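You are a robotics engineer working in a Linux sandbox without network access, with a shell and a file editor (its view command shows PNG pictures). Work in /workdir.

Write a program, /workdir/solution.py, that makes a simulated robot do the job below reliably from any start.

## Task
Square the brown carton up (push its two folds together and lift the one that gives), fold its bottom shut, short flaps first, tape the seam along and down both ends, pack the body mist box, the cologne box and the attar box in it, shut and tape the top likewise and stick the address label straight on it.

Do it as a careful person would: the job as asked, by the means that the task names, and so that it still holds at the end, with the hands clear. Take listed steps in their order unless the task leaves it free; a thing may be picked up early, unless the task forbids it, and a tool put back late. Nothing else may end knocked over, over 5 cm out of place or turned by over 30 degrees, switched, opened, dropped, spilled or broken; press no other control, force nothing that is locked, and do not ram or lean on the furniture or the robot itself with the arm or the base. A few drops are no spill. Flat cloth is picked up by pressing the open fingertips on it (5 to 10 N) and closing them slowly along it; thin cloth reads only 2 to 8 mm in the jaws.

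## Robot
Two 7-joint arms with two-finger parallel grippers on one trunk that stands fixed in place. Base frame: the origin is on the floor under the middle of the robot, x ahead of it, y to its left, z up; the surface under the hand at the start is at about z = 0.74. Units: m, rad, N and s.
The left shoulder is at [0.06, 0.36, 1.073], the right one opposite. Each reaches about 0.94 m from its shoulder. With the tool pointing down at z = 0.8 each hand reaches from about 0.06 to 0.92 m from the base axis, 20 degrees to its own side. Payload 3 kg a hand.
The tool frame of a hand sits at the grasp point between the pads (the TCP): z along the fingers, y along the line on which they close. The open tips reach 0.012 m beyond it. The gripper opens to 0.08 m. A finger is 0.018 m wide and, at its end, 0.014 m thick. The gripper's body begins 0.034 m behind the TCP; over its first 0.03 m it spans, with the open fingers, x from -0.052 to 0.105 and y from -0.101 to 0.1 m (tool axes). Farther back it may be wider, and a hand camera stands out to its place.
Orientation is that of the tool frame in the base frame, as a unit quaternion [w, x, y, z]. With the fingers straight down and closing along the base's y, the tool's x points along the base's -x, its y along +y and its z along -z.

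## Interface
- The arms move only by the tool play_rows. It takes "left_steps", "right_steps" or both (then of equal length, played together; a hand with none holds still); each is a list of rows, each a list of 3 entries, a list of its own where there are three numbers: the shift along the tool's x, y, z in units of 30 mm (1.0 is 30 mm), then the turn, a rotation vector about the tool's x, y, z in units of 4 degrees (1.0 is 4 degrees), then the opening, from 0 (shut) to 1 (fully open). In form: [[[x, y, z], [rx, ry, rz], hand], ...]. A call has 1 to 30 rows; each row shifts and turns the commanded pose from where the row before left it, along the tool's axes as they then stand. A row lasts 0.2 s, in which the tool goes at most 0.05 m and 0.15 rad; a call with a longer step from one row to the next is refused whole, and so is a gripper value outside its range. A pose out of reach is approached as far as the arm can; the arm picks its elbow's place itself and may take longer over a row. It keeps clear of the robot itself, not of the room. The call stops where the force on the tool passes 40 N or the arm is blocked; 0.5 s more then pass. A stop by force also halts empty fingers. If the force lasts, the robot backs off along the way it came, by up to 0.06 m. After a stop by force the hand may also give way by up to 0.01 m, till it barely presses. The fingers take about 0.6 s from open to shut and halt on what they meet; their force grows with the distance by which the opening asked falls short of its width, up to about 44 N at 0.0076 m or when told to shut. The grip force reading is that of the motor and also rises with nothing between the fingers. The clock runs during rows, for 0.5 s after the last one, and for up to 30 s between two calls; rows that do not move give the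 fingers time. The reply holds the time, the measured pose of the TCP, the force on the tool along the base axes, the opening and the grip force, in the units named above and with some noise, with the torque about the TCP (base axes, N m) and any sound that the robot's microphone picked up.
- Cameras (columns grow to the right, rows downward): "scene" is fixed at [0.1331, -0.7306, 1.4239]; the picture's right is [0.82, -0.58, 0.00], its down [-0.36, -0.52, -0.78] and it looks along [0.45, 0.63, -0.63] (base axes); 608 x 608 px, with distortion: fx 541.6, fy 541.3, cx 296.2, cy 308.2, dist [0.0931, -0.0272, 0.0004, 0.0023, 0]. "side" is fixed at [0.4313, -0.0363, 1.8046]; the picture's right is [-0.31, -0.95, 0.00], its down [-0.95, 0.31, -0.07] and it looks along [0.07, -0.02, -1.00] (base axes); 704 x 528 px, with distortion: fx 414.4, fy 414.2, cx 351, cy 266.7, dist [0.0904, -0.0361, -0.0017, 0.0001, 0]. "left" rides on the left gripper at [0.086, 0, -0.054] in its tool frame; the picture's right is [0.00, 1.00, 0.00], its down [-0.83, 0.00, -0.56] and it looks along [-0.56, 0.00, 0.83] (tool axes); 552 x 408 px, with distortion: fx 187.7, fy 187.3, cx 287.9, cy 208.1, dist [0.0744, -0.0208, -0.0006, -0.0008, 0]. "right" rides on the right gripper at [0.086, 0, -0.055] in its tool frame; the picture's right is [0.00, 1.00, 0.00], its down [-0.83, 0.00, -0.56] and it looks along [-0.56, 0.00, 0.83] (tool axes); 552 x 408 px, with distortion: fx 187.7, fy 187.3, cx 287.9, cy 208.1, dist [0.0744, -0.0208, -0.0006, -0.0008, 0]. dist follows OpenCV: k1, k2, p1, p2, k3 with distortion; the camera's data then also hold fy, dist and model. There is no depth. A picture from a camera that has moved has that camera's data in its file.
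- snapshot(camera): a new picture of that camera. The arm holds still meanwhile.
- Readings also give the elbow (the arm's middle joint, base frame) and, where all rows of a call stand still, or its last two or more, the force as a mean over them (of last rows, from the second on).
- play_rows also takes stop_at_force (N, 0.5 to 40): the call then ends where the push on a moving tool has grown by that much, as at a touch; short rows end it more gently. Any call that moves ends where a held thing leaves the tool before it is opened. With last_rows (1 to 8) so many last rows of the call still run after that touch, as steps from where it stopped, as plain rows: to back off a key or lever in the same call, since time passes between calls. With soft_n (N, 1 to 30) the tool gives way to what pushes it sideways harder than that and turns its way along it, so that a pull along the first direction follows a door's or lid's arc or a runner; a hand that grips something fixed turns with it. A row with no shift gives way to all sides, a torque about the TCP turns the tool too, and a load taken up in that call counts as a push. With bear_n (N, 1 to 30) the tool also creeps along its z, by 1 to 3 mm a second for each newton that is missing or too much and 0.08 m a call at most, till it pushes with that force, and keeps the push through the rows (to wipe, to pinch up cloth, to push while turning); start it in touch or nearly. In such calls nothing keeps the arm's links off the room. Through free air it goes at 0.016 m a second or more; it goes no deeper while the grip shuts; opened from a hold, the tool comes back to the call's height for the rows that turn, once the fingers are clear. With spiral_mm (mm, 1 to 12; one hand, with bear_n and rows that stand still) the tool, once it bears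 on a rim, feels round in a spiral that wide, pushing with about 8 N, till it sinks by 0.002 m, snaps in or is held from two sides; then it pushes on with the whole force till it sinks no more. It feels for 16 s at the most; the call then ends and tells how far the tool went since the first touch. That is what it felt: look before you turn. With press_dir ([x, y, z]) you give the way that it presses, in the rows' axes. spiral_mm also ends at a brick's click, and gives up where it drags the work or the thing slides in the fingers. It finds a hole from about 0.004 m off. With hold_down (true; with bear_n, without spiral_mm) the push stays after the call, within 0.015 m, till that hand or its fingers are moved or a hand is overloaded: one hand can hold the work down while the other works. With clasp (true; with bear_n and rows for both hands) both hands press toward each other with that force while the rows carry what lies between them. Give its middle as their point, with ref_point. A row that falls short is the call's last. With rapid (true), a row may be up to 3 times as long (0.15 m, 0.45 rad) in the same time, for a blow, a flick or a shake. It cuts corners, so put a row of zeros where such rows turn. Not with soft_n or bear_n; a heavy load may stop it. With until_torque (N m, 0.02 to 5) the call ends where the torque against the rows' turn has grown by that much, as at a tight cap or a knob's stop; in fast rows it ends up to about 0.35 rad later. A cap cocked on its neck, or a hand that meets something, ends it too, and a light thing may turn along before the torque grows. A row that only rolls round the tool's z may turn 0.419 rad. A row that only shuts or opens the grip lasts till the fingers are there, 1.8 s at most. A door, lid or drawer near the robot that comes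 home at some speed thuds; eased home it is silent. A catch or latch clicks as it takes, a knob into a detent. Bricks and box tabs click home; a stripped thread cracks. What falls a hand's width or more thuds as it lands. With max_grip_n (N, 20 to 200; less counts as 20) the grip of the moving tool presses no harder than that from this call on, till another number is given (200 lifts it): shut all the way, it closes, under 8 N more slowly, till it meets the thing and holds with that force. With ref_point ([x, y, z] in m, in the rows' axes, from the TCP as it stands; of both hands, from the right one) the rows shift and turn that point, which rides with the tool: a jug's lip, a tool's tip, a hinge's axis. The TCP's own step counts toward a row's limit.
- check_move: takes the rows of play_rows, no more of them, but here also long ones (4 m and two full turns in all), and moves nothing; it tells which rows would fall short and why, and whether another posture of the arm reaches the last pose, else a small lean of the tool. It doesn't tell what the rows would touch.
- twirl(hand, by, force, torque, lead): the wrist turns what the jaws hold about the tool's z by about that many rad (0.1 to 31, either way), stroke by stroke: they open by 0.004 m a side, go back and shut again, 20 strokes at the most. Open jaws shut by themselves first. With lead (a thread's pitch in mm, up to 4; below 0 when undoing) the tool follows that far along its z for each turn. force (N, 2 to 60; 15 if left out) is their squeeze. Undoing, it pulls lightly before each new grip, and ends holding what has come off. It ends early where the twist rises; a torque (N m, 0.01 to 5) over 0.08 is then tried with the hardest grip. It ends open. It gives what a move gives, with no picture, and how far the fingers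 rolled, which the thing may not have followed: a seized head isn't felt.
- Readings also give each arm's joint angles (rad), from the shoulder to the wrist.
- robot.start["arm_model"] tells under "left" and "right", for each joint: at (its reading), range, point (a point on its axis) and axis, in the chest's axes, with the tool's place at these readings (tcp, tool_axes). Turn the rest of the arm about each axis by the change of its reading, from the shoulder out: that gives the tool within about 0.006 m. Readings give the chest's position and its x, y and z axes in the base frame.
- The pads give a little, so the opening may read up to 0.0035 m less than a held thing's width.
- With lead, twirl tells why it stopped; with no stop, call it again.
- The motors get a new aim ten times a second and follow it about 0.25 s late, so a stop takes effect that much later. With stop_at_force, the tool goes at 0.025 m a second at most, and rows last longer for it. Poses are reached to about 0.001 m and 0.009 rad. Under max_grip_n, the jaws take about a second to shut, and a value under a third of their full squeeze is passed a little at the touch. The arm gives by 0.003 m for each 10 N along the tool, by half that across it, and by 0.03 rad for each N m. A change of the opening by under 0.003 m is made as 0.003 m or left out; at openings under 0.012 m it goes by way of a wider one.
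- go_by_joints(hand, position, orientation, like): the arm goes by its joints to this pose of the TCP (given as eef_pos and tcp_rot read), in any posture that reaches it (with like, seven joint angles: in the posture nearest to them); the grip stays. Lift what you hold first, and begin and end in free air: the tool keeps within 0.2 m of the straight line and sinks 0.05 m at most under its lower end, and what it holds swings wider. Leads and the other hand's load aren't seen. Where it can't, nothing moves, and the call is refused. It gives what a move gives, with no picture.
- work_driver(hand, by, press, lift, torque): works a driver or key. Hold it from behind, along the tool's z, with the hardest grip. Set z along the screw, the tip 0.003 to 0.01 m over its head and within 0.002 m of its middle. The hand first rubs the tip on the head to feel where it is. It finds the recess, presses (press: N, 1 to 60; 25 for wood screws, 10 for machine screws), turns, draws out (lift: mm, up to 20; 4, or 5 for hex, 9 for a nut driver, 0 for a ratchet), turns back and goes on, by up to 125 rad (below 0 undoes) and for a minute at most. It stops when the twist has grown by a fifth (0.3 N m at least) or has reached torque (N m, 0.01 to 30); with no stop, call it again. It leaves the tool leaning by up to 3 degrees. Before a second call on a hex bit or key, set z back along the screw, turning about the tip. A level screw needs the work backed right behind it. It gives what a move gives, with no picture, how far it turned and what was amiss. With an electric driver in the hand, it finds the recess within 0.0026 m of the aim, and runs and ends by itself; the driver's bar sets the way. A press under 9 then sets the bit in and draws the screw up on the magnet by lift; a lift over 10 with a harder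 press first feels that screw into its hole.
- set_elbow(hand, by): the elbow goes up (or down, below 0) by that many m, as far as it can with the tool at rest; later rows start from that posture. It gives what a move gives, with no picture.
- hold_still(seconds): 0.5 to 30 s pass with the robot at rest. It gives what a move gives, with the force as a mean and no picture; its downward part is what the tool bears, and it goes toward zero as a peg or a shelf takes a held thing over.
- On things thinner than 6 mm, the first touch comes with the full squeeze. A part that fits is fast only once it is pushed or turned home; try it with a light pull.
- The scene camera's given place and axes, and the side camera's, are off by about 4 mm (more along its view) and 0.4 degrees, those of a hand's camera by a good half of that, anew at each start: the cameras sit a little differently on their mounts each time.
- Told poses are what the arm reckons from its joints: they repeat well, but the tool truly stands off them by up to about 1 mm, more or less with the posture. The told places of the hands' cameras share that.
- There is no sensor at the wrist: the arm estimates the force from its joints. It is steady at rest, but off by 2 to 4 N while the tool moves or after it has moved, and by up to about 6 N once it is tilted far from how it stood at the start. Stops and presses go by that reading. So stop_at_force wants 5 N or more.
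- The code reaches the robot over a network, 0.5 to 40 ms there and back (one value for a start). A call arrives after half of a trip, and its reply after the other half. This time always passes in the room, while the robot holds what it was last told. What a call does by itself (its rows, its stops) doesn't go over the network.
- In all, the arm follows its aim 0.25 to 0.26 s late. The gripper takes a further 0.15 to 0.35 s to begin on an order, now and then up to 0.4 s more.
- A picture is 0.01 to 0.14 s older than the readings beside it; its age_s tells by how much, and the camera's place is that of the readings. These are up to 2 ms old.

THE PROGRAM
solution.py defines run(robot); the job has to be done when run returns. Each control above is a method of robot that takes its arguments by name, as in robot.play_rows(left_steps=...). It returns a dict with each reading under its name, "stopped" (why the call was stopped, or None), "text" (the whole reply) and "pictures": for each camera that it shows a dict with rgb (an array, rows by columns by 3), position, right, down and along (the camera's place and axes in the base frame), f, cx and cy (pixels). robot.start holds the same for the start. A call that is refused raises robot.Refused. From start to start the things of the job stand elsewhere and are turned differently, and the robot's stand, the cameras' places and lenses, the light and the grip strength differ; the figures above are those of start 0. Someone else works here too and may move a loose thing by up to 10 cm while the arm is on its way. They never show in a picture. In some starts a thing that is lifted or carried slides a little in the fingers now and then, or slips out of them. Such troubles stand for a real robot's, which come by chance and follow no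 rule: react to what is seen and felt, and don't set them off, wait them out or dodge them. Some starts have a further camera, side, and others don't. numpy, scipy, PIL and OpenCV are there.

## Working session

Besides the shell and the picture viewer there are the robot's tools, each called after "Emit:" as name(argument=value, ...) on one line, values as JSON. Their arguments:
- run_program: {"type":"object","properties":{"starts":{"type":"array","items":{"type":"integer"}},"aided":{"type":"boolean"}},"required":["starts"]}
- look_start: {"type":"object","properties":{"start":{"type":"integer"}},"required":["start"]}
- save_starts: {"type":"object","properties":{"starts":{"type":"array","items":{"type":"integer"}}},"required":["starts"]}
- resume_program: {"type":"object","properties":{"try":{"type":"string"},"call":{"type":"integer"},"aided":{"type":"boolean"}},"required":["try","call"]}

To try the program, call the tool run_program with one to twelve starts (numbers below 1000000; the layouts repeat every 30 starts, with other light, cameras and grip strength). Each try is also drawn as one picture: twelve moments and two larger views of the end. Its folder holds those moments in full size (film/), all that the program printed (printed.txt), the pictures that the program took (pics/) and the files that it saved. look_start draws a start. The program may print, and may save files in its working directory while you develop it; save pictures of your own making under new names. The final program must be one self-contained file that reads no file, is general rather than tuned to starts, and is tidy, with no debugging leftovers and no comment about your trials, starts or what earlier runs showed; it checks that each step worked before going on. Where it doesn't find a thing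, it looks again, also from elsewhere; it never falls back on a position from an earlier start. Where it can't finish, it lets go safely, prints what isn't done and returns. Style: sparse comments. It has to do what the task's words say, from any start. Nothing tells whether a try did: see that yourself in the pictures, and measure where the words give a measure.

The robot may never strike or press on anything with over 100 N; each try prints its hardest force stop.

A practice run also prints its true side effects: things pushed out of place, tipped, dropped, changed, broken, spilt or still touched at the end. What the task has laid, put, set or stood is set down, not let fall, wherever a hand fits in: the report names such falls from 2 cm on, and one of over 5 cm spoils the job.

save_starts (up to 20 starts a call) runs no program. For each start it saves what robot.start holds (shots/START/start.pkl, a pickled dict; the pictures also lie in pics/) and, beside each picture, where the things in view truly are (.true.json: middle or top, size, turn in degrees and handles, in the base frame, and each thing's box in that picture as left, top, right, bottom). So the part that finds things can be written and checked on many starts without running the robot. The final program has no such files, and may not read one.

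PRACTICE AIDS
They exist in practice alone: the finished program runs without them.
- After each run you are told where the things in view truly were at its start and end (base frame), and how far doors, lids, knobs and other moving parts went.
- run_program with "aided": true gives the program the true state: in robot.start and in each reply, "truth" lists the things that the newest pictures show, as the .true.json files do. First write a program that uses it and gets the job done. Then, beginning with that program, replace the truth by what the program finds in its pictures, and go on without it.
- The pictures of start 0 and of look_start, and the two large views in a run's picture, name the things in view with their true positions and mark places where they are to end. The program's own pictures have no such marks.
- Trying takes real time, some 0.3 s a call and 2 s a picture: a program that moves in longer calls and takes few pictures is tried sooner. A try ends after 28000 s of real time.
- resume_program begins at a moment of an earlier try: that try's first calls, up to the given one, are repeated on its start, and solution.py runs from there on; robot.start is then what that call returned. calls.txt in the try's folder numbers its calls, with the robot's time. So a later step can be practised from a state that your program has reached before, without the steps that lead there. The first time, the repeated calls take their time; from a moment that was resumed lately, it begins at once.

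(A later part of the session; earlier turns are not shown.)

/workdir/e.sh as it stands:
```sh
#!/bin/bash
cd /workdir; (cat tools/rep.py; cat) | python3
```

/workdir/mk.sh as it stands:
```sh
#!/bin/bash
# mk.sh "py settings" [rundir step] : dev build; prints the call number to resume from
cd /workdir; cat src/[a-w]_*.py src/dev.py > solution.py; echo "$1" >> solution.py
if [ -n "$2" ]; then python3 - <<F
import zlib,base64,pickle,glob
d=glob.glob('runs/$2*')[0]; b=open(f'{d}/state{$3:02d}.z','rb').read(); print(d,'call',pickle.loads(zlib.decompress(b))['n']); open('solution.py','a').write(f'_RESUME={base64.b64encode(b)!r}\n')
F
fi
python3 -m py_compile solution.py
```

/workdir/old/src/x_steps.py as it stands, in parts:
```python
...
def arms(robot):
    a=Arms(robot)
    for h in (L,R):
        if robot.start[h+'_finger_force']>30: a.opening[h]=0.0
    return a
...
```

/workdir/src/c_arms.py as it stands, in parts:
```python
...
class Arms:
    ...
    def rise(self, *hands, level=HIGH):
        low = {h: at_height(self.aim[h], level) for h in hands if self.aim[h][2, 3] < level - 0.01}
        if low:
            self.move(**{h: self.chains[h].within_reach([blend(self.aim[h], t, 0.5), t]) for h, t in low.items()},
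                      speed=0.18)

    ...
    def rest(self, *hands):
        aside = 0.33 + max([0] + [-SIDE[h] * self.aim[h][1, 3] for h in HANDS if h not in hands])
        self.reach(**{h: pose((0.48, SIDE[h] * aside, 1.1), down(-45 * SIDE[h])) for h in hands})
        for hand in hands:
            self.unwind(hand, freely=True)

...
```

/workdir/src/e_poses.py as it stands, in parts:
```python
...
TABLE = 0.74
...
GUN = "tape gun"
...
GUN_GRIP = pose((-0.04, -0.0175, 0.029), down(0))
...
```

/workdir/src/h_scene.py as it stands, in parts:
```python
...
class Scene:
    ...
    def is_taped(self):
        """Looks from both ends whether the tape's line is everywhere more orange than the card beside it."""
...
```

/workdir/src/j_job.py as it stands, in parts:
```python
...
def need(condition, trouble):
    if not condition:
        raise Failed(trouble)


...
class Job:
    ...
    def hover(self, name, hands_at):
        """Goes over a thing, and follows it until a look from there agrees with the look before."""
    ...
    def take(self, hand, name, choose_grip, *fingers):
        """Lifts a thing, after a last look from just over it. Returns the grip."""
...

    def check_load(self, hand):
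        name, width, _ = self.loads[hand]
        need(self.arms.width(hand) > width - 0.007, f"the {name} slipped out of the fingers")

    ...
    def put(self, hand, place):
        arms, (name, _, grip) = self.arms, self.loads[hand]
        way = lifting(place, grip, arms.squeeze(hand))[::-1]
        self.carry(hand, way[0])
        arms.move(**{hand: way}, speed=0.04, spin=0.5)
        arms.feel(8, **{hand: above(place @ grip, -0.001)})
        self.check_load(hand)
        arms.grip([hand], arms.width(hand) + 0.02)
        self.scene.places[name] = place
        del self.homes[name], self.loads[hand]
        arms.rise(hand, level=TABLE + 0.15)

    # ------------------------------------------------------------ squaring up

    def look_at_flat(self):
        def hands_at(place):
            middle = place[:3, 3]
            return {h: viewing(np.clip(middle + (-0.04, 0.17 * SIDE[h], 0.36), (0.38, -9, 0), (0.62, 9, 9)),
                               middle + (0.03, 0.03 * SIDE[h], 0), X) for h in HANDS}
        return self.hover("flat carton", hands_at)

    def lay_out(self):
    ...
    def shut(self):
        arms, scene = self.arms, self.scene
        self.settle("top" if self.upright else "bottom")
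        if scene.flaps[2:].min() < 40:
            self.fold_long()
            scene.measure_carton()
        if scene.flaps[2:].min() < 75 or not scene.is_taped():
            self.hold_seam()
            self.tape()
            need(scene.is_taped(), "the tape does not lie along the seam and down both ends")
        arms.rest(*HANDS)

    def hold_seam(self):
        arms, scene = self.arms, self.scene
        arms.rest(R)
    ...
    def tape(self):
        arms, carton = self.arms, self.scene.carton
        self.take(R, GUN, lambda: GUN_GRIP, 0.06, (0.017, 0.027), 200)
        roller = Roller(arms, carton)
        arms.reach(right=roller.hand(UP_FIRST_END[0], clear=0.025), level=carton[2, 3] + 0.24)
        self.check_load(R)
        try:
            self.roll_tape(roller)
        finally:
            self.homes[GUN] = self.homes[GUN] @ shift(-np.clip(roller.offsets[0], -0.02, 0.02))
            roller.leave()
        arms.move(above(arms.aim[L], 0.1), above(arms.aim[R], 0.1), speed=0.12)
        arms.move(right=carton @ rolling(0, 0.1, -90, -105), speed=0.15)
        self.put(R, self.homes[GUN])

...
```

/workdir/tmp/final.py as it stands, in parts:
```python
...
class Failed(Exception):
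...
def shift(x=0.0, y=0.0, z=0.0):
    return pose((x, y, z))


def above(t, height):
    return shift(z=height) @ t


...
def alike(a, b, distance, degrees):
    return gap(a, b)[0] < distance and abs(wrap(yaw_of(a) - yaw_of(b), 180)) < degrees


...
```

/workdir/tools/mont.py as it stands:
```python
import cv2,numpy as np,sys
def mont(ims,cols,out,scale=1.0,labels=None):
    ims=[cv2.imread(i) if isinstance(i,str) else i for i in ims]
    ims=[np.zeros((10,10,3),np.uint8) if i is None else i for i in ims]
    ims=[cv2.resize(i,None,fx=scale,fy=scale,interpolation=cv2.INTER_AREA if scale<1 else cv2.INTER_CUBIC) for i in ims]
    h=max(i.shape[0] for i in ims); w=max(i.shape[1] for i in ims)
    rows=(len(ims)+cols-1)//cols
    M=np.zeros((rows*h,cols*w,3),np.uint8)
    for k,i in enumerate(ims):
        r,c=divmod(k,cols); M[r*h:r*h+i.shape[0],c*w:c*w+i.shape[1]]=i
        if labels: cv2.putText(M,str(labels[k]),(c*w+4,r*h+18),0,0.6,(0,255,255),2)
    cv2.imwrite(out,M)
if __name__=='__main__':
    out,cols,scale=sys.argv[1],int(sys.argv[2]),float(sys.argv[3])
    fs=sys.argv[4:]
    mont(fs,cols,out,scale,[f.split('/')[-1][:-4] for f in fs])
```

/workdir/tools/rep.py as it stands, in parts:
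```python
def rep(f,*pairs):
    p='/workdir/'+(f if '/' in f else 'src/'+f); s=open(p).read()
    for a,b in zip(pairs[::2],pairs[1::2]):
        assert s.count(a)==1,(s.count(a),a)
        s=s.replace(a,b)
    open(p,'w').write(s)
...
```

View /workdir/tmp/a.png

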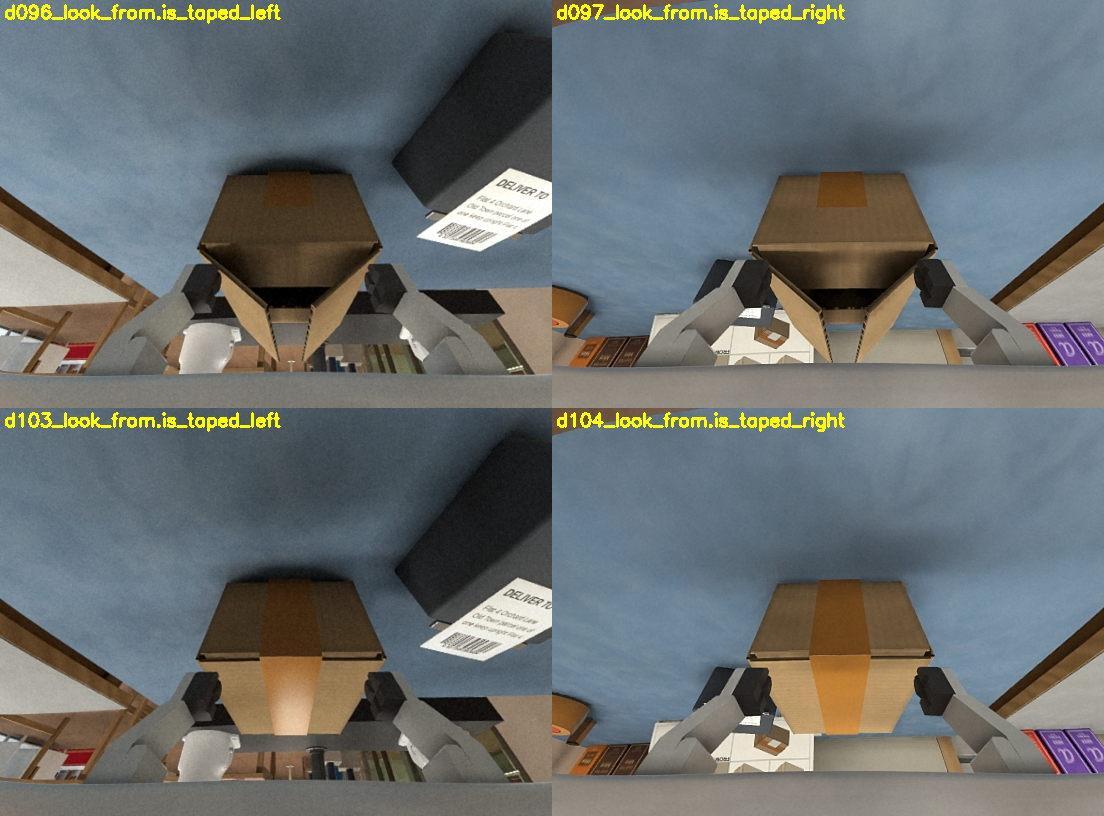

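```bash
cd /workdir; cat src/e_poses.py; grep -n "def alike" -A6 src/*.py; grep -n "homes" src/*.py tools/dry.py
```

```text
# ---------------------------------------------------------------- the things, and how the hands meet them
# The standing carton's frame has x along the seam, toward where the tape ends, and lies at the height of its rim.
# A pair holds the left and the right hand's pose.

TABLE = 0.74
CARD, FLAP = 0.0035, 0.0705
INNER = vec(0.1, 0.07, 0)
OUTER = INNER + CARD
SIDES = -X, X, -Y, Y
UPENDED, UPRIGHT = TABLE + 0.168, TABLE + 0.1
SHUT = 0.0055
TIP = 0.012
FLAT = vec(0.1685, 0.122, 0)
BOX = vec(0.05, 0.026, 0.018)
LABEL = vec(0.038, 0.04, 0)
FEEDER = 0.075
GUN = "tape gun"
HANDLE = vec(-0.088, -0.0178, 0.0303)
HUB = vec(0.0356, 0.0093, 0.054)
ROLLER = vec(0.1363, -0.0485, 0.029)
GUN_GRIP = pose((-0.04, -0.0175, 0.029), down(0))
GUN_SHAPE = np.vstack([balls(np.linspace((-0.14, -0.0175, 0.029), (-0.03, -0.0175, 0.029), 6), 0.017),
                       balls([HUB + (0.03 * cos(a), 0.03 * sin(a), -0.025) for a in range(0, 360, 45)], 0.032),
                       balls(np.linspace((0.02, -0.04, 0.029), (0.13, -0.04, 0.029), 4), 0.029)])
BOX_SHAPE = balls(grid([-0.032, 0, 0.032], [-0.008, 0.008], [0.018]), 0.021)
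LABEL_GRIP = pose((0.032, -0.031, FEEDER), axes((-cos(38), 0, -sin(38)), -Y))


def rectangle(half, z):
    return vec((-1, -1, 0), (1, -1, 0), (1, 1, 0), (-1, 1, 0)) * half + Z * z


def hoops(*outlines):
    return balls(np.vstack([np.linspace(c, np.roll(c, -1, 0), 9).reshape(-1, 3) for c in outlines]), 0)


def carton_shape(rim):
    return hoops(*(rectangle(OUTER, z) for z in (TABLE - rim + 0.02, TABLE - rim + 0.07, FLAP)))


def on_flap(out, angle, along, off=0.0):
    """A point on the flap at the side `out`, folded in by that angle, `off` its inner face."""
    hinge = out * INNER + Z * CARD * abs(out[1])
    return hinge + (Z * cos(angle) - out * sin(angle)) * along + (out * cos(angle) + Z * sin(angle)) * off


def tips_at(point, out, tilt):
    """The hand leans toward `out` by tilt, with its camera on that side."""
    return pose(point, axes(-Z * cos(tilt) - out * sin(tilt), out * cos(tilt) - Z * sin(tilt))) @ shift(z=-TIP)


def corners_at(point, out, tilt):
    """The leading corners of both fingertips at a point."""
    return tips_at(point, out, tilt) @ shift(0.009 if tilt <= 90 else -0.009)


def dragging(height):
    return vec(*(tips_at(out * 0.115 + Z * height, out, 0) for out in (-X, X)))


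def at_folds(gap_width):
    return vec(corners_at(vec(-0.166 - gap_width, 0, 0.0035), -X, 8),
               corners_at(vec(0.165 + gap_width, 0, 0.0068), X, 16))


def lifting_fold(angle):
    return vec(at_folds(0)[0], corners_at(vec(0.03 + 0.135 * cos(angle), 0, 0.004 + 0.14 * sin(angle)), X, 20))


def between_folds(angle, tilts=(90, 90), gap_width=0.0):
    """The hands at the two folds of the carton, which is open by that angle, in the frame of the line between them."""
    half = math.hypot(0.1 + 0.07 * cos(angle), 0.07 * sin(angle)) + gap_width
    return vec(*(corners_at(out * half, out, tilt) for out, tilt in zip((-X, X), tilts)))


def pushing(inside, height, tilt=0):
    """The back of one finger of each open hand on a short flap, the other finger outside the wall."""
    hand = turn(X, -tilt) @ pose(Z * TIP, axes(-Z, -Y))
    return vec(*(pose(out * (INNER[0] - inside + 0.056) + (0, -0.03 * sin(tilt), height + 0.009 * sin(tilt))) @ hand
                 for out in (-X, X)))


def pinching(height):
    return vec(*(tips_at(vec(0.05, 0.072, 0) * s + Z * (0.044 + height), X * s, 15) for s in (-1, 1)))


def hugging(gap_width):
    return vec(*(corners_at(out * (OUTER[1] + gap_width) - Z * 0.02, out, 25) for out in (-Y, Y)))


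def on_edge(out, angle):
    tilt = np.interp(angle, (-30, 0, 56, 90), (50, 45, 42, 27)) + 5 * out[1]
    return tips_at(on_flap(out, angle, FLAP, CARD), out, tilt)


def splaying(axis, angle):
    tilt = np.interp(angle, (-100, -50, 16), (-10, 0, 30 if axis[1] else 10))
    return vec(*(tips_at(on_flap(out, angle, 0.058, -0.009 * abs(cos(angle + tilt))), out, tilt)
                 for out in (-axis, axis)))


def raising(angle):
    return vec(*(corners_at(on_flap(out, angle, FLAP, CARD) - Z * 0.014, out, tilt)
                 for out, tilt in ((-Y, 0), (Y, 22))))


def clasping(gap_width, tilt):
    """The open fingers astride two opposite upright edges, in the frame of the line between them."""
    return vec(*(corners_at(out * (0.1106 + gap_width) + Z * math.copysign(0.009, 90 - tilt), out, tilt)
                 for out in (-X, X)))


def rolling(along, height, facing, slope, depth=0.0):
    """The hand with the gun, whose roller is pressed `depth` into a point of the seam's plane."""
    centre = vec(along, 0, SHUT + height) + vec(cos(facing), 0, sin(facing)) * (depth - 0.0155)
    return pose(centre, axes(Y, vec(cos(slope), 0, sin(slope)))) @ pose(-ROLLER) @ GUN_GRIP


def lifting(place, grip, squeeze):
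    """The hand's way up with a thing. The gun would droop in weak fingers, so these first tip it up on its edge."""
    roll = deg(math.acos(np.clip(squeeze / 30, 0.6, 1))) * (grip is GUN_GRIP)
    yaw = np.clip(-15 - yaw_of(place), -45, 0) * roll / 50
    return [above(place @ turn(Z, yaw * part) @ turn(X, roll * part, -0.06 * Y) @ grip, z)
            for part, z in [(0.25, 0), (0.5, 0), (0.8, 0)] * (roll > 0) + [(1, 0.02)]]


def fetching(place, goal, camera, lean):
    """The hand's way with the fallen gun, from a grip with the camera toward that end until it lies right side up.

    A gun on its edge is tipped over where it is. An upturned one hangs by its handle's end and is drawn over its nose.
    """
    side = round(place[2, 2])
    grip = pose(HANDLE + X * (0.048 if side > 0 else -0.045), axes(-Z * (side or 1), camera))
    if side > 0:
        grip = above(grip, 0.02 * sin(lean)) @ turn(Y, lean)
        way = [above(goal @ grip, z) for z in (0.24, 0.02, 0)]
    elif side == 0:
        end, along = apply(place, grip[:3, 3]), unit(np.cross(place[:3, 2], Z))
        grip = pose(end + Z * 0.007, axes(-Z, along * camera[0]))
        return [above(turn(along, roll, vec(*end[:2], TABLE)) @ grip, z)
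                for roll, z in ((0, 0), (0, 0.03), (42, 0.055), (42, 0.045))]
    else:
        arc = [(0, 0, 0.09), (0, 40, 0.01), *((angle, 40 * cos(angle), 0) for angle in range(10, 81, 10)), (84.4, 0, 0)]
        way = [goal @ pose((0.225 - 0.36 * sin(angle), HANDLE[1], 0.295 * cos(angle) + z),
                           rot(Y, -tilt) @ axes(-Z, -camera))
               for angle, tilt, z in arc]
    return [place @ grip, *way]


def drawing(place, out):
    """The hand's way as it draws a box toward `out`."""
    return vec(*(tips_at(apply(place, Z * (2 * BOX[2] + 0.01)) + out * by, out, 35) for by in (-0.003, 0.05, 0.1)))


def box_grip(offset=0.036, roll=0, pitch=0):
    return shift(offset, 0, 0.034) @ turn(X, roll) @ turn(Y, pitch) @ pose(r=axes(-Z, X))


def box_in(along, roll, pitch, floor):
    """A box lies across the carton with one end just over the floor: the hand does not fit in any deeper."""
    box = pose(r=Rotation.from_rotvec(np.radians([-pitch, roll, 0])).as_matrix() @ rot(Z, -90))
    corner = min(rectangle(BOX, 0), key=lambda c: apply(box, c)[2])
    low, hand = apply(box, corner), box @ box_grip()
    return shift(along + corner[1] - low[0], -0.028 - hand[1, 3], TABLE - UPRIGHT + floor - low[2]) @ hand


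def labelling(height, back=0.0):
    return pose((0.031, -0.005, SHUT + height), axes((0, -cos(18), -sin(18)), X)) @ shift(z=-0.07 - back)


FOLD_LINE = shift(z=-0.0455) @ turn(Z, 38) @ turn(X, -90)
OVERBEND = 134
ON_SHORT_FLAPS = pose((0, -0.035, 0.0075), axes(-Z, -Y))
OVER_NEAR_FLAP = shift(0, -0.04, 0.092) @ ON_SHORT_FLAPS
ON_SEAM = pose((0.03, 0, SHUT + 0.0023), axes(-Z, X - Y)) @ turn(Y, -15) @ shift(z=-TIP)
BESIDE_SEAM = tips_at(vec(0, -0.053, SHUT + 0.005), -Y, 36)
ON_LABEL = tips_at(vec(0, 0.013, SHUT + 0.004), -Y, 25)
LABEL_HELD = inv(pose(r=axes(-X, -Y))) @ turn(X, -8) @ turn(Y, -9) @ flat_pose(-0.033, 0.033, 0, -3.5)
LABEL_PLACE = flat_pose(0, 0.033, SHUT, 90)
BOX_PLACES = box_in(0.063, -18, 21, 0.008), box_in(-0.063, 18, 21, 0.008), box_in(0, 0, 25, 0.007)
# The roller's way: along the seam, height over the top, the direction in which it presses, the gun's slope.
UP_FIRST_END = [(-0.1035, height, 0, -70) for height in (-0.044, -0.026, -0.007)]
ONTO_SEAM = [(-0.0955, 0, -90, -72), (-0.08, 0, -90, -76), (-0.06, 0, -90, -80)]
ALONG_SEAM = [(along, 0, -90, slope)
              for along, slope in ((-0.025, -92), (0.01, -103), (0.045, -115), (0.075, -127), (0.099, -138))]
DOWN_SECOND_END = [(0.1035, height, -180, -142) for height in (-0.009, -0.026, -0.043)]
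ROUND_FIRST_EDGE = [(*UP_FIRST_END[-1], 0.006), (-0.1035, 0, -30, -70, 0.008), (-0.1035, 0, -70, -70, 0.011),
                    (*ONTO_SEAM[0], 0.011)]
ROUND_SECOND_EDGE = [(0.102, 0, -90, -140, 0.003), (0.1035, 0, -135, -142, 0.006), (0.1035, 0, -180, -142, 0.008),
                     (*DOWN_SECOND_END[0], 0.007)]
CUTTING = [(0.1035, -0.043, -180, slope) for slope in range(-136, -116, 3)]
src/a_base.py:109:def alike(a, b, distance, degrees):
src/a_base.py-110-    return gap(a, b)[0] < distance and abs(wrap(yaw_of(a) - yaw_of(b), 180)) < degrees
src/a_base.py-111-
src/a_base.py-112-
src/a_base.py-113-def down(yaw):
src/a_base.py-114-    """Fingers down; at yaw 0 the camera is on the robot's side of them."""
src/a_base.py-115-    return rot(Z, yaw) @ axes(-Z, -X)
src/j_job.py:109:        self.loose, self.loads, self.homes, self.lost = list(BOXES), {}, {}, []
src/j_job.py:150:                self.put(hand, self.homes[name])
src/j_job.py:275:        arms, scene, home = self.arms, self.scene, self.homes[GUN]
src/j_job.py:339:                self.homes.setdefault(name, place)
src/j_job.py:350:        self.homes.pop(name, None)
src/j_job.py:377:        del self.homes[name], self.loads[hand]
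src/j_job.py:556:            self.homes[GUN] = self.homes[GUN] @ shift(-np.clip(roller.offsets[0], -0.02, 0.02))
src/j_job.py:560:        self.put(R, self.homes[GUN])
```

```bash
cd /workdir; ./e.sh <<'E'
rep('j_job.py',
'''        self.scene.places[name] = place
        del self.homes[name], self.loads[hand]
        arms.rise(hand, level=TABLE + 0.15)
''','''        self.scene.places[name] = place
        del self.loads[hand]
        arms.rise(hand, level=TABLE + 0.15)

    def tidy_gun(self):
        """A gun that has slid in the fingers comes to lie off its place, and is put right."""
        for _ in range(4):
            if alike(self.hover(GUN, lambda at: {R: above(at @ GUN_GRIP, 0.14)}), self.homes[GUN], 0.022, 12):
                return
            self.take_gun()
            self.put(R, self.homes[GUN])
        raise Failed("the tape gun could not be put back")
''',
'''    def check_load(self, hand):
''','''    def take_gun(self):
        self.take(R, GUN, lambda: GUN_GRIP, 0.06, (0.017, 0.027), 200)

    def check_load(self, hand):
''',
'''        self.take(R, GUN, lambda: GUN_GRIP, 0.06, (0.017, 0.027), 200)
        roller = Roller''','''        self.take_gun()
        roller = Roller''',
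'''            self.homes[GUN] = self.homes[GUN] @ shift(-np.clip(roller.offsets[0], -0.02, 0.02))
''','',
'''            need(scene.is_taped(), "the tape does not lie along the seam and down both ends")
        arms.rest(*HANDS)
''','''            need(scene.is_taped(), "the tape does not lie along the seam and down both ends")
        self.tidy_gun()
        arms.rest(*HANDS)
        del self.homes[GUN]
''')
E
OMP_NUM_THREADS=1 timeout 500 python3 tools/dry.py 16 26 1 2>&1 | tail -30 | cut -c1-200
```

```text
== 16 near 0.33 t=862 calls=428 pics=65 jumps=21 cpu=27 b(0.48,-0.05,-152)0.8 e(0.48,-0.05,-144)1.0 p(0.56,0.06,-149)1.0 t(0.56,0.05,-184)1.0 t(0.54,0.06,-84)1.0
== 26 near 0.53 t=884 calls=436 pics=67 jumps=25 cpu=24 b(0.65,0.04,-200)0.7 e(0.65,-0.08,-128)1.0 p(0.60,0.14,-139)1.0 t(0.60,-0.08,-200)0.6 t(0.60,-0.08,-84)1.0
== 1 near 0.27 t=882 calls=433 pics=65 jumps=26 cpu=27 b(0.43,0.02,-144)0.8 e(0.42,0.03,-144)1.0 p(0.49,0.10,-144)1.0 t(0.50,0.16,-181)1.0 t(0.48,0.12,-84)1.0
  1.withdraw:471<erect r.q4=0.01
  11.take_label:675<stick_label r.JUMP=-32
```

```bash
cd /workdir; ./e.sh <<'E'
rep('j_job.py',
'''            if alike(self.hover(GUN, lambda at: {R: above(at @ GUN_GRIP, 0.14)}), self.homes[GUN], 0.022, 12):
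                return
''','''            place = self.hover(GUN, lambda at: {R: above(at @ GUN_GRIP, 0.14)})
            if alike(place, self.homes.setdefault(GUN, place), 0.022, 12):
                del self.homes[GUN]
                return
''',
'''        arms.rest(*HANDS)
        del self.homes[GUN]
''','''        arms.rest(*HANDS)
''')
E
./mk.sh "_FAILS=10; _PEEK=(10,); _UPTO=11" 073_start106 10
```

```text
runs/073_start106 call 415
```

Emit:
resume_program(try="runs/073_start106", call=415, aided=true)

```text
start 106: the program ran to its end; ended at 1280 s after 268 calls; force stops 0; side effects: none; picture: runs/074_start106/film.png
truly, at the start (base frame, m): brown carton middle [0.434, -0.141, 0.742], turned -70.0 degrees; body mist box middle [0.413, 0.188, 0.758], turned 35.0 degrees; brown carton inside top [0.392, -0.156, 0.813], turned -70.0 degrees; cologne box middle [0.567, 0.047, 0.758], turned 125.0 degrees; attar box middle [0.617, 0.181, 0.758], turned 25.0 degrees; address label middle [0.648, -0.127, 0.815], turned -113.0 degrees; brown carton back top flap middle [0.563, -0.243, 0.751], turned to 0.0 degrees (shut 90.0, open 0.0); brown carton back wall middle [0.482, -0.273, 0.751], turned to 178.0 degrees (shut 90.0, open 0.0); brown carton right wall middle [0.493, -0.301, 0.744], turned to 2.0 degrees (shut 90.0, open 0.0); label feeder middle [0.688, -0.143, 0.777], turned -113.0 degrees; brown carton right bottom flap middle [0.415, -0.329, 0.744], turned to -0.0 degrees (shut 90.0, open 0.0); brown carton back bottom flap middle [0.401, -0.302, 0.751], turned to 0.0 degrees (shut 90.0, open 0.0); brown carton front top flap middle [0.515, -0.112, 0.742], turned to 0.0 degrees (shut 90.0, open 0.0); brown carton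 left top flap middle [0.501, -0.085, 0.748], turned to 0.0 degrees (shut 90.0, open 0.0); brown carton left wall middle [0.424, -0.113, 0.748], turned to 2.0 degrees (shut 90.0, open 0.0); brown carton front bottom flap middle [0.353, -0.171, 0.742], turned to 0.0 degrees (shut 90.0, open 0.0)
truly, at the end (base frame, m): brown carton middle [0.556, -0.021, 0.792], turned 176.0 degrees; body mist box middle [0.505, 0.062, 0.765], turned 173.0 degrees; brown carton inside top [0.561, 0.051, 0.748], turned 176.0 degrees; cologne box middle [0.614, 0.054, 0.765], turned 0.0 degrees; attar box middle [0.558, 0.063, 0.761], turned -6.0 degrees; address label middle [0.648, -0.127, 0.815], turned -113.0 degrees; red tape gun middle [0.84, -0.388, 0.812], turned -144.0 degrees; carton leaflet middle [1.001, -0.256, 0.873], turned -86.0 degrees; label feeder middle [0.688, -0.143, 0.777], turned -113.0 degrees; brown carton back top flap middle [0.564, 0.094, 0.865], turned to 52.9 degrees (shut 90.0, open 0.0); brown carton right top flap middle [0.495, 0.056, 0.841], turned to 87.0 degrees (shut 90.0, open 0.0); brown carton back wall middle [0.566, 0.123, 0.792], turned to 90.1 degrees (shut 90.0, open 0.0); perfume box middle [1.07, -0.67, 0.795], turned -89.0 degrees; brown carton front top flap middle [0.558, 0.008, 0.865], turned to 52.9 degrees (shut 90.0, open 0.0); brown carton right wall middle [0.459, 0.059, 0.792], turned to 89.9 degrees (shut 90.0, open 0.0); brown carton left top flap middle [0.627, 0.046, 0.841], turned to 87.0 degrees (shut 90.0, open 0.0)
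truly, parts that move: brown carton back top flap turns from 90 (shut) to 0 (open) degrees: 0 at the start, -77.2 to 90.3 on the way, 52.9 at the end; brown carton back wall turns from 90 (shut) to 0 (open) degrees: 178 at the start, 45 to 178 on the way, 90.1 at the end; brown carton right wall turns from 90 (shut) to 0 (open) degrees: 2 at the start, 2 to 135 on the way, 89.9 at the end; brown carton right bottom flap turns from 90 (shut) to 0 (open) degrees: -0 at the start, -0 to 155.1 on the way, 89.7 at the end; brown carton back bottom flap turns from 90 (shut) to 0 (open) degrees: 0 at the start, -0.3 to 90.4 on the way, 90 at the end; brown carton front top flap turns from 90 (shut) to 0 (open) degrees: 0 at the start, -80.8 to 90.3 on the way, 52.9 at the end; brown carton left top flap turns from 90 (shut) to 0 (open) degrees: 0 at the start, -96.5 to 140.6 on the way, 87 at the end; brown carton left wall turns from 90 (shut) to 0 (open) degrees: 2 at the start, 2 to 135 on the way, 89.9 at the end
Stopped at 10 shutting and taping the top Failed('a pose was out of reach')
```

```bash
cd /workdir; grep -nE '^!|^==|@see tape' runs/074_start106/log.txt | cut -c1-250; ls runs/074_start106 | grep -E 'fail' | grep png
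```

```text
1:== 10 shutting and taping the top call 415 real 897
54:@see tape gun s0.91 0.88 (0.584,-0.614,11) err -1,2,0.6
64:!#472 tape.shut t=873.3 R[0.5834,-0.5434,1.0795] F[-2,0,0] w0.0 heard: thud stopped in row 3 (right hand): the held thing left the tool; the commanded pose is now the measured one | bt=87
65:!FAILED stopped in row 3 (right hand): the held thing left the tool; the comma shut tape reach travel
89:@see tape gun s0.58 0.70 s0.38 0.70 s0.31 0.33 s0.30 0.16 s0.33 0.19 s0.49 0.20 (0.693,-0.376,-168) err -1,0,0.6
96:!#501 fetch_gun.find_lost t=935.1 R[0.8236,-0.3675,1.0773] F[-1,-1,-4] w0.0219 right hand out of reach, approached as far as the arm can: row 21 (row 21: the arm is stretched; short by 0.016 m and 0.0 rad) | gun=[792,-358,941]y-169t104
97:!#502 fetch_gun.find_lost t=938.6 R[0.8229,-0.3674,1.0281] F[0,0,0] w0.0219 stopped in row 15 (right hand): the force on the tool changed by as much as was asked; the commanded pose now lies on the row's line, as far | gun=[787,-358,892]y-169t106
99:!FAILED a pose was out of reach park find_lost fetch_gun
117:@see tape gun s0.28 0.45 s0.27 0.11 s0.22 0.46 s0.40 0.77 s0.53 0.76 s0.51 0.22 (0.993,-0.302,40) err 153,86,4.4
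121:!#524 fetch_gun.find_lost t=982.4 R[0.8657,-0.3635,0.9151] F[0,-1,1] w0.0799 right hand out of reach, approached as far as the arm can: row 7 (row 7: the arm is stretched; short by 0.011 m and 0.0 rad) 
122:!FAILED a pose was out of reach park find_lost fetch_gun reach
125:!#527 back_off.let_go t=986.5 L[0.4797,0.3297,1.1302] F[0,0,-1] w0.0797 R[0.8637,-0.3636,0.9408] F[-1,0,0] w0.0799 right hand out of reach, approached as far as the arm can: row 7 (row 7: the arm is stretched; short by 0.005 m and 0.0 rad) 
141:@see tape gun s0.29 0.46 s0.27 0.19 s0.23 0.47 s0.41 0.73 s0.53 0.75 s0.48 0.20 (0.993,-0.303,40) err 153,85,4.4
144:!#545 fetch_gun.find_lost t=1023.5 R[0.8651,-0.3655,0.9121] F[0,-1,1] w0.0799 right hand out of reach, approached as far as the arm can: row 7 (row 7: the arm is stretched; short by 0.009 m and 0.0 rad) 
145:!FAILED a pose was out of reach park find_lost fetch_gun reach
148:!#548 back_off.let_go t=1028.0 L[0.4804,0.3305,1.134] F[0,0,0] w0.0797 R[0.8632,-0.3649,0.9429] F[0,0,1] w0.0799 right hand out of reach, approached as far as the arm can: row 8 (row 8: the arm is stretched; short by 0.005 m and 0.0 rad) 
164:@see tape gun s0.30 0.46 s0.28 0.36 s0.23 0.47 s0.42 0.73 s0.53 0.75 s0.49 0.27 (0.993,-0.302,40) err 153,86,4.4
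168:!#567 fetch_gun.find_lost t=1066.3 R[0.867,-0.3651,0.9035] F[-2,0,1] w0.0799 right hand out of reach, approached as far as the arm can: row 8 (row 8: the arm is stretched; short by 0.011 m and 0.0 rad) 
169:!FAILED a pose was out of reach park find_lost fetch_gun reach
188:@see tape gun s0.30 0.47 s0.27 0.18 s0.22 0.46 s0.42 0.73 s0.53 0.74 s0.48 0.20 (0.994,-0.302,40) err 154,86,4.3
191:!#588 fetch_gun.find_lost t=1105.8 R[0.866,-0.3652,0.9141] F[-1,0,1] w0.0799 right hand out of reach, approached as far as the arm can: row 7 (row 7: the arm is stretched; short by 0.011 m and 0.0 rad) 
192:!FAILED a pose was out of reach park find_lost fetch_gun reach
195:!#591 back_off.let_go t=1109.5 L[0.48,0.3294,1.1348] F[-1,-1,1] w0.0797 R[0.8635,-0.3647,0.9443] F[-1,1,1] w0.0799 right hand out of reach, approached as far as the arm can: row 8 (row 8: the arm is stretched; short by 0.005 m and 0.0 rad) 
211:@see tape gun s0.30 0.44 s0.28 0.35 s0.23 0.45 s0.42 0.69 s0.53 0.73 s0.53 0.35 (0.995,-0.299,41) err 155,89,5.0
214:!#609 fetch_gun.find_lost t=1145.4 R[0.8654,-0.3621,0.9231] F[-1,-1,0] w0.0799 right hand out of reach, approached as far as the arm can: row 6 (row 6: the arm is stretched; short by 0.008 m and 0.0 rad) 
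215:!FAILED a pose was out of reach park find_lost fetch_gun reach
218:!#612 back_off.let_go t=1149.3 L[0.481,0.3291,1.1349] F[-1,0,1] w0.0797 R[0.8627,-0.3626,0.9541] F[-1,0,1] w0.0799 right hand out of reach, approached as far as the arm can: row 8 (row 8: the arm is stretched; short by 0.005 m and 0.0 rad) 
222:!FAILED a pose was out of reach shut settle make_room park find_lost fetch_gun reach
245:@see tape gun s0.30 0.44 s0.29 0.28 s0.24 0.48 s0.41 0.71 s0.52 0.72 s0.47 0.25 (0.994,-0.301,41) err 154,87,4.6
248:!#639 fetch_gun.find_lost t=1196.9 R[0.8657,-0.3643,0.9143] F[-1,-1,-1] w0.0799 right hand out of reach, approached as far as the arm can: row 7 (row 7: the arm is stretched; short by 0.011 m and 0.0 rad) 
249:!FAILED a pose was out of reach park find_lost fetch_gun reach
252:!#642 back_off.let_go t=1201.2 L[0.4803,0.3301,1.1314] F[-2,0,0] w0.0797 R[0.8636,-0.3642,0.9406] F[-2,1,0] w0.0799 right hand out of reach, approached as far as the arm can: row 7 (row 7: the arm is stretched; short by 0.005 m and 0.0 rad) 
268:@see tape gun s0.30 0.46 s0.28 0.46 s0.23 0.48 s0.43 0.74 s0.52 0.76 s0.48 0.16 (0.993,-0.301,41) err 153,87,5.1
272:!#661 fetch_gun.find_lost t=1237.8 R[0.8657,-0.3648,0.912] F[-2,1,2] w0.0799 right hand out of reach, approached as far as the arm can: row 7 (row 7: the arm is stretched; short by 0.009 m and 0.0 rad) 
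273:!FAILED a pose was out of reach park find_lost fetch_gun reach
276:!#664 back_off.let_go t=1241.9 L[0.4799,0.3298,1.1399] F[0,0,1] w0.0797 R[0.8638,-0.3649,0.9468] F[-4,0,1] w0.0799 right hand out of reach, approached as far as the arm can: row 9 (row 9: the arm is stretched; short by 0.005 m and 0.0 rad) 
292:@see tape gun s0.29 0.50 s0.27 0.14 s0.22 0.50 s0.42 0.74 s0.53 0.73 s0.48 0.30 (0.994,-0.302,40) err 154,86,4.2
295:!#682 fetch_gun.find_lost t=1280.0 R[0.8657,-0.3647,0.9121] F[-2,0,0] w0.0799 right hand out of reach, approached as far as the arm can: row 7 (row 7: the arm is stretched; short by 0.008 m and 0.0 rad) 
296:!FAILED a pose was out of reach park find_lost fetch_gun reach
298:!STOP 10 KeyError(Failed('a pose was out of reach'))
d011_fail_scene.png
d022_fail_scene.png
d031_fail_scene.png
d040_fail_scene.png
d049_fail_scene.png
d058_fail_scene.png
d067_fail_scene.png
d068_fail_scene.png
d079_fail_scene.png
d088_fail_scene.png
d097_fail_scene.png
```

```bash
cd /workdir; sed -n 88,104p runs/074_start106/log.txt | cut -c1-200; python3 tools/mont.py /workdir/tmp/a.png 3 0.8 runs/074_start106/d011_fail_scene.png runs/074_start106/d022_fail_scene.png runs/074_start106/d031_fail_scene.png; cat src/i_keys.py; cat src/g_looks.py
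```

```text
pic 21 look_from.survey right 
@see tape gun s0.58 0.70 s0.38 0.70 s0.31 0.33 s0.30 0.16 s0.33 0.19 s0.49 0.20 (0.693,-0.376,-168) err -1,0,0.6
#495 find_lost.park t=915.8 L[0.4802,0.3303,1.1016] F[0,-1,0] w0.0797 R[0.4805,-0.3299,1.0989] F[0,-1,0] w0.0799 
#496 fetch_gun.find_lost t=919.2 R[0.8098,-0.3675,1.0506] F[-2,-2,0] w0.0799 
#497 fetch_gun.find_lost t=921.9 R[0.8241,-0.3665,0.8121] F[-2,0,0] w0.0799 | perfum=[1070,-670,795]y-89t0
#498 grasp.fetch_gun t=923.8 R[0.8245,-0.3671,0.7964] F[-1,0,0] w0.0699 
#499 grasp.fetch_gun t=925.9 R[0.8246,-0.3669,0.7616] F[-2,-1,0] w0.0699 
#500 grasp.fetch_gun t=930.2 R[0.8245,-0.3667,0.7615] F[-2,-1,0] w0.0219 
!#501 fetch_gun.find_lost t=935.1 R[0.8236,-0.3675,1.0773] F[-1,-1,-4] w0.0219 right hand out of reach, approached as far as the arm can: row 21 (row 21: the arm is stretched; short by 0.016 m and 0.0
!#502 fetch_gun.find_lost t=938.6 R[0.8229,-0.3674,1.0281] F[0,0,0] w0.0219 stopped in row 15 (right hand): the force on the tool changed by as much as was asked; the commanded pose now lies on the ro
#503 fetch_gun.find_lost t=941.1 R[0.8222,-0.3674,1.0267] F[-1,0,-1] w0.0799 | eaflet=[1001,-256,873]y-86t0 gun=[840,-388,812]y-144t90
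!FAILED a pose was out of reach park find_lost fetch_gun
pic 22 fail scene 
#505 put_down.let_go t=942.8 L[0.4805,0.3301,1.1017] F[0,-1,0] w0.0797 R[0.8222,-0.3674,1.0267] F[-1,-1,-1] w0.0799 
#506 back_off.let_go t=945.1 L[0.4803,0.3305,1.1416] F[-1,0,-1] w0.0797 R[0.8238,-0.367,1.0664] F[0,-1,0] w0.0799 
#507 back_off.let_go t=947.6 R[0.4787,-0.3296,1.0968] F[-1,-1,0] w0.0799 
#508 back_off.let_go t=948.4 L[0.4799,0.33,1.1013] F[-1,0,2] w0.0797 


# ---------------------------------------------------------------- what each stage asks of the arms
# A key holds, for one hand or both, a pose in the carton's frame and the shape of the hand with its load.

def pair_keys(opening, *pairs):
    return [{hand: (t, hand_shape(opening)) for hand, t in zip(HANDS, pair)} for pair in pairs]


def room_for(frame, keys):
    return np.vstack([moved(frame @ t, shape) for key in keys for t, shape in key.values()])


# The line between two opposite upright edges, about which the carton is turned over: before and after.
DIAGONAL = shift(z=-0.051) @ turn(Z, 31.75)
TURNED_DIAGONAL = shift(z=-0.041) @ turn(Z, -31.75) @ turn(X, 180)
WITH_GUN = np.vstack([hand_shape(0.02), moved(inv(GUN_GRIP), GUN_SHAPE)])
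WITH_BOX = np.vstack([hand_shape(0.05), balls(grid(np.linspace(-0.06, 0.06, 5), [0], [0.012]), 0.035)])
FLAT_SHAPE = hoops(rectangle(FLAT, 0.005), rectangle(FLAT * 0.6, 0.005))
RISING_SHAPE = hoops(*(rectangle(FLAT, z) for z in (0.005, 0.04, FEEDER)))
OVERBENT_SHAPE = hoops(*(apply(turn(Z, 38), vec((-0.075, 0, z), (0.073, -0.145, z), (0.075, 0, z), (-0.073, 0.145, z)))
                         for z in (-0.15, -0.093, FLAP)))
SPLAYED_SHAPE = np.vstack([carton_shape(UPRIGHT), hoops(*(rectangle(OUTER + out * FLAP, 0) for out in (X, Y)))])
DRAGGING = pair_keys(0.07, dragging(0.005), dragging(0.1))
SQUEEZING = pair_keys(0.05, at_folds(0.014), above(at_folds(0.014), 0.1), lifting_fold(25))
ERECTING = pair_keys(0.05, FOLD_LINE @ between_folds(OVERBEND), FOLD_LINE @ between_folds(60, gap_width=0.02))
CARRYING = pair_keys(0.06, pinching(0))
FOLDING = pair_keys(0.08, pushing(-0.02, 0.045), pushing(0.024, -0.024))
SHUTTING = pair_keys(0.08, (ON_SHORT_FLAPS, on_edge(Y, -10)), (ON_SHORT_FLAPS, on_edge(Y, 56)),
                     (OVER_NEAR_FLAP, on_edge(Y, 56)), (on_edge(-Y, -15), on_edge(Y, 56)),
                     (on_edge(-Y, 28), on_edge(Y, 88))) + [
    {L: (left, hand_shape(0.08)), R: (rolling(*point), WITH_GUN)}
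    for left, point in ((ON_SEAM, (*UP_FIRST_END[0][:3], -65, -0.02)), (ON_SEAM, UP_FIRST_END[0]),
                        (ON_SEAM, ONTO_SEAM[-1]), (BESIDE_SEAM, DOWN_SECOND_END[-1]),
                        (BESIDE_SEAM, (*CUTTING[2], -0.03)))]
LIFTING = pair_keys(0.036, *(DIAGONAL @ clasping(width, 76) for width in (0, 0.025)))
LOWERING = pair_keys(0.036, *(TURNED_DIAGONAL @ clasping(width, 104) for width in (0, 0.025)))
PACKING = pair_keys(0.04, *(splaying(axis, angle) for axis in (X, Y) for angle in (16, -90)), pushing(-0.08, 0.02, 20),
                    pushing(0.024, -0.02, 20), raising(-65), raising(15)) + [
    {L: (t, hand_shape(0.06))} for t in BOX_PLACES] + CARRYING
LABELLING = pair_keys(0.03, (ON_LABEL, labelling(0)), (ON_LABEL, labelling(0, 0.04)))
AT_GUN = [{R: (shift(z=-back), hand_shape(0.06))} for back in (0, 0.06)]
AT_BOX = [{L: (shift(z=-back), hand_shape(0.07))} for back in (0, 0.06, 0.12, 0.25)]
# For each stage: the height of the rim, the yaws to choose from, the keys, and the carton's shape.
STAGES = {"erect": (UPENDED, range(-144, -111, 8), ERECTING + FOLDING + CARRYING, OVERBENT_SHAPE),
          "bottom": (UPENDED, range(-200, -111, 8), SHUTTING + CARRYING, carton_shape(UPENDED)),
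          "turned": (UPRIGHT, range(-84, -51, 8), LOWERING + CARRYING, carton_shape(UPRIGHT)),
          "pack": (UPRIGHT, range(-152, -95, 8), PACKING, SPLAYED_SHAPE),
          "top": (UPRIGHT, range(-200, -111, 8), SHUTTING + LABELLING + CARRYING, carton_shape(UPRIGHT))}
SPLAYED = -50, -50, -40, -40
PACKING_GRIPS = vec(*(turn(Z, yaw) @ box_grip() for yaw in (0, 180)))
PARKING_GRIPS = vec(*(turn(Z, yaw) @ box_grip(offset, roll, pitch)
                      for pitch, offset, roll, yaw in grid((0, -25, 25), (0, 0.03, -0.03), (0, 15, -15), (0, 180))))


# ---------------------------------------------------------------- how the things look

def patch(x0, x1, y0, y1):
    return grid(np.arange(x0 + 0.001, x1, 0.003), np.arange(y0 + 0.001, y1, 0.003))


def frame_patch(half, width):
    points = patch(-half[0] - width, half[0] + width, -half[1] - width, half[1] + width)
    return points[(np.abs(points) > half[:2]).any(1)]


def ring_patch(centre, inner, outer):
    points = patch(-outer, outer, -outer, outer)
    radius = np.linalg.norm(points, axis=1)
    return points[(inner <= radius) & (radius < outer)] + centre[:2]


def plain_patches(colour, half, *heights):
    return [(colour, sign / len(heights), height, points) for height in heights
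            for sign, points in ((1, patch(-half[0], half[0], -half[1], half[1])), (-1, frame_patch(half, 0.015)))]


def sleeve(foot, top):
    return np.stack([foot, np.roll(foot, -1, 0), np.roll(top, -1, 0), top], 1)


def cuboid(half, low, high):
    return np.vstack([sleeve(rectangle(half, low), rectangle(half, high)), [rectangle(half, high)]])


def disc(centre, radius):
    rim = vec(*((cos(a), sin(a), 0) for a in range(0, 360, 18))) * radius + centre
    return np.stack([rim[:9], rim[1:10], rim[18:9:-1], rim[:10:-1]], 1)


def lying(faces, z):
    return lambda x, y, yaw: apply(flat_pose(x, y, z, yaw), faces)


def standing(rim):
    """The walls and the four upper flaps of the carton, whose end walls may be skewed."""
    def shape(x, y, yaw, skew, *flaps):
        faces = list(sleeve(rectangle(OUTER, TABLE - rim), rectangle(OUTER, CARD / 2)))
        for out, angle in zip(SIDES, flaps):
            along = np.cross(Z, out) * (INNER - 0.003)
            faces.append([on_flap(out, angle, r, CARD / 2) + along * s
                          for r, s in ((0, -1), (0, 1), (FLAP, 1), (FLAP, -1))])
        return apply(flat_pose(x, y, rim, yaw), np.array(faces) @ vec(X, (-sin(skew), cos(skew), 0), Z))
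    return shape


PADS = np.vstack([cuboid(vec(0.0078, 0.0052, 0), -0.0051, 0.011) + (-0.0005, y, 0) for y in (-0.045, 0.045)])
BOXES = {"body mist box": "crimson", "cologne box": "yellow", "attar box": "navy"}
# For each thing: the patches and yaws to search for, and the colour and faces of its outline.
LOOKS = {
    "flat carton": (plain_patches("card", FLAT, 0.006), range(-180, 0, 5), "card", cuboid(FLAT, 0, 0.009) + X * 0.002),
    GUN: ([("red", 0.4, 0.035, patch(-0.153, -0.025, -0.028, -0.007)), ("red", 0.3, HUB[2], ring_patch(HUB, 0, 0.036)),
           ("card", 0.3, HUB[2], ring_patch(HUB, 0.039, 0.055))], range(-180, 180, 6), "red",
          np.vstack([cuboid(vec(0.0646, 0.0106, 0), -0.013, 0.013) + HANDLE, disc(HUB, 0.0367)])),
    "label": ([("white", 0.5, FEEDER, patch(-0.038, 0.038, -0.04, 0.04)),
               ("dark", 0.5, FEEDER, np.vstack([patch(-0.06, 0.06, 0.043, 0.1), patch(-0.06, -0.042, -0.01, 0.043),
                                               patch(0.042, 0.06, -0.01, 0.043)]))],
              range(-270, 90, 6), "white", rectangle(LABEL, FEEDER)[None]),
    "leaflet": ([("white", 0.4, 0.008, patch(-0.21, 0.21, -0.093, -0.086)),
                 ("table", 0.3, 0, patch(-0.21, 0.21, -0.11, -0.1)),
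                 ("white", 0.3, 0.06, patch(-0.21, 0.21, -0.06, -0.045))], range(-130, -50, 3), "white",
                vec(((-0.21, -0.0965, 0), (0.21, -0.0965, 0), (0.21, 0.0965, 0.265), (-0.21, 0.0965, 0.265)))),
    **{name: (plain_patches(colour, BOX, 0, 0.036), range(-90, 90, 9), colour, None) for name, colour in BOXES.items()}}
# The room that each thing takes: blocks, given by their middle and half size.
BULK = {"flat carton": [(shift(z=0.005), FLAT + 0.005)],
        GUN: [(shift(-0.088, -0.0175, 0.022), (0.066, 0.012, 0.022)),
              (shift(0.036, 0.003, 0.029), (0.052, 0.06, 0.029)),
              (shift(0.115, -0.03, 0.029), (0.04, 0.033, 0.029))],
        "feeder": [(shift(0, 0.043, FEEDER / 2), (0.06, 0.059, FEEDER / 2)), (shift(z=FEEDER), LABEL + 0.002)],
        "leaflet": [(shift(0, 0.016, 0.121) @ turn(X, -36), (0.21, 0.02, 0.17))],
        **{name: [(shift(z=BOX[2]), BOX)] for name in BOXES}}
ARM_BASES = [(shift(0.06, y, z), half) for y in (-0.36, 0.36)
             for z, half in ((0.9, (0.07, 0.07, 0.25)), (1.073, (0.07, 0.135, 0.075)))]
```

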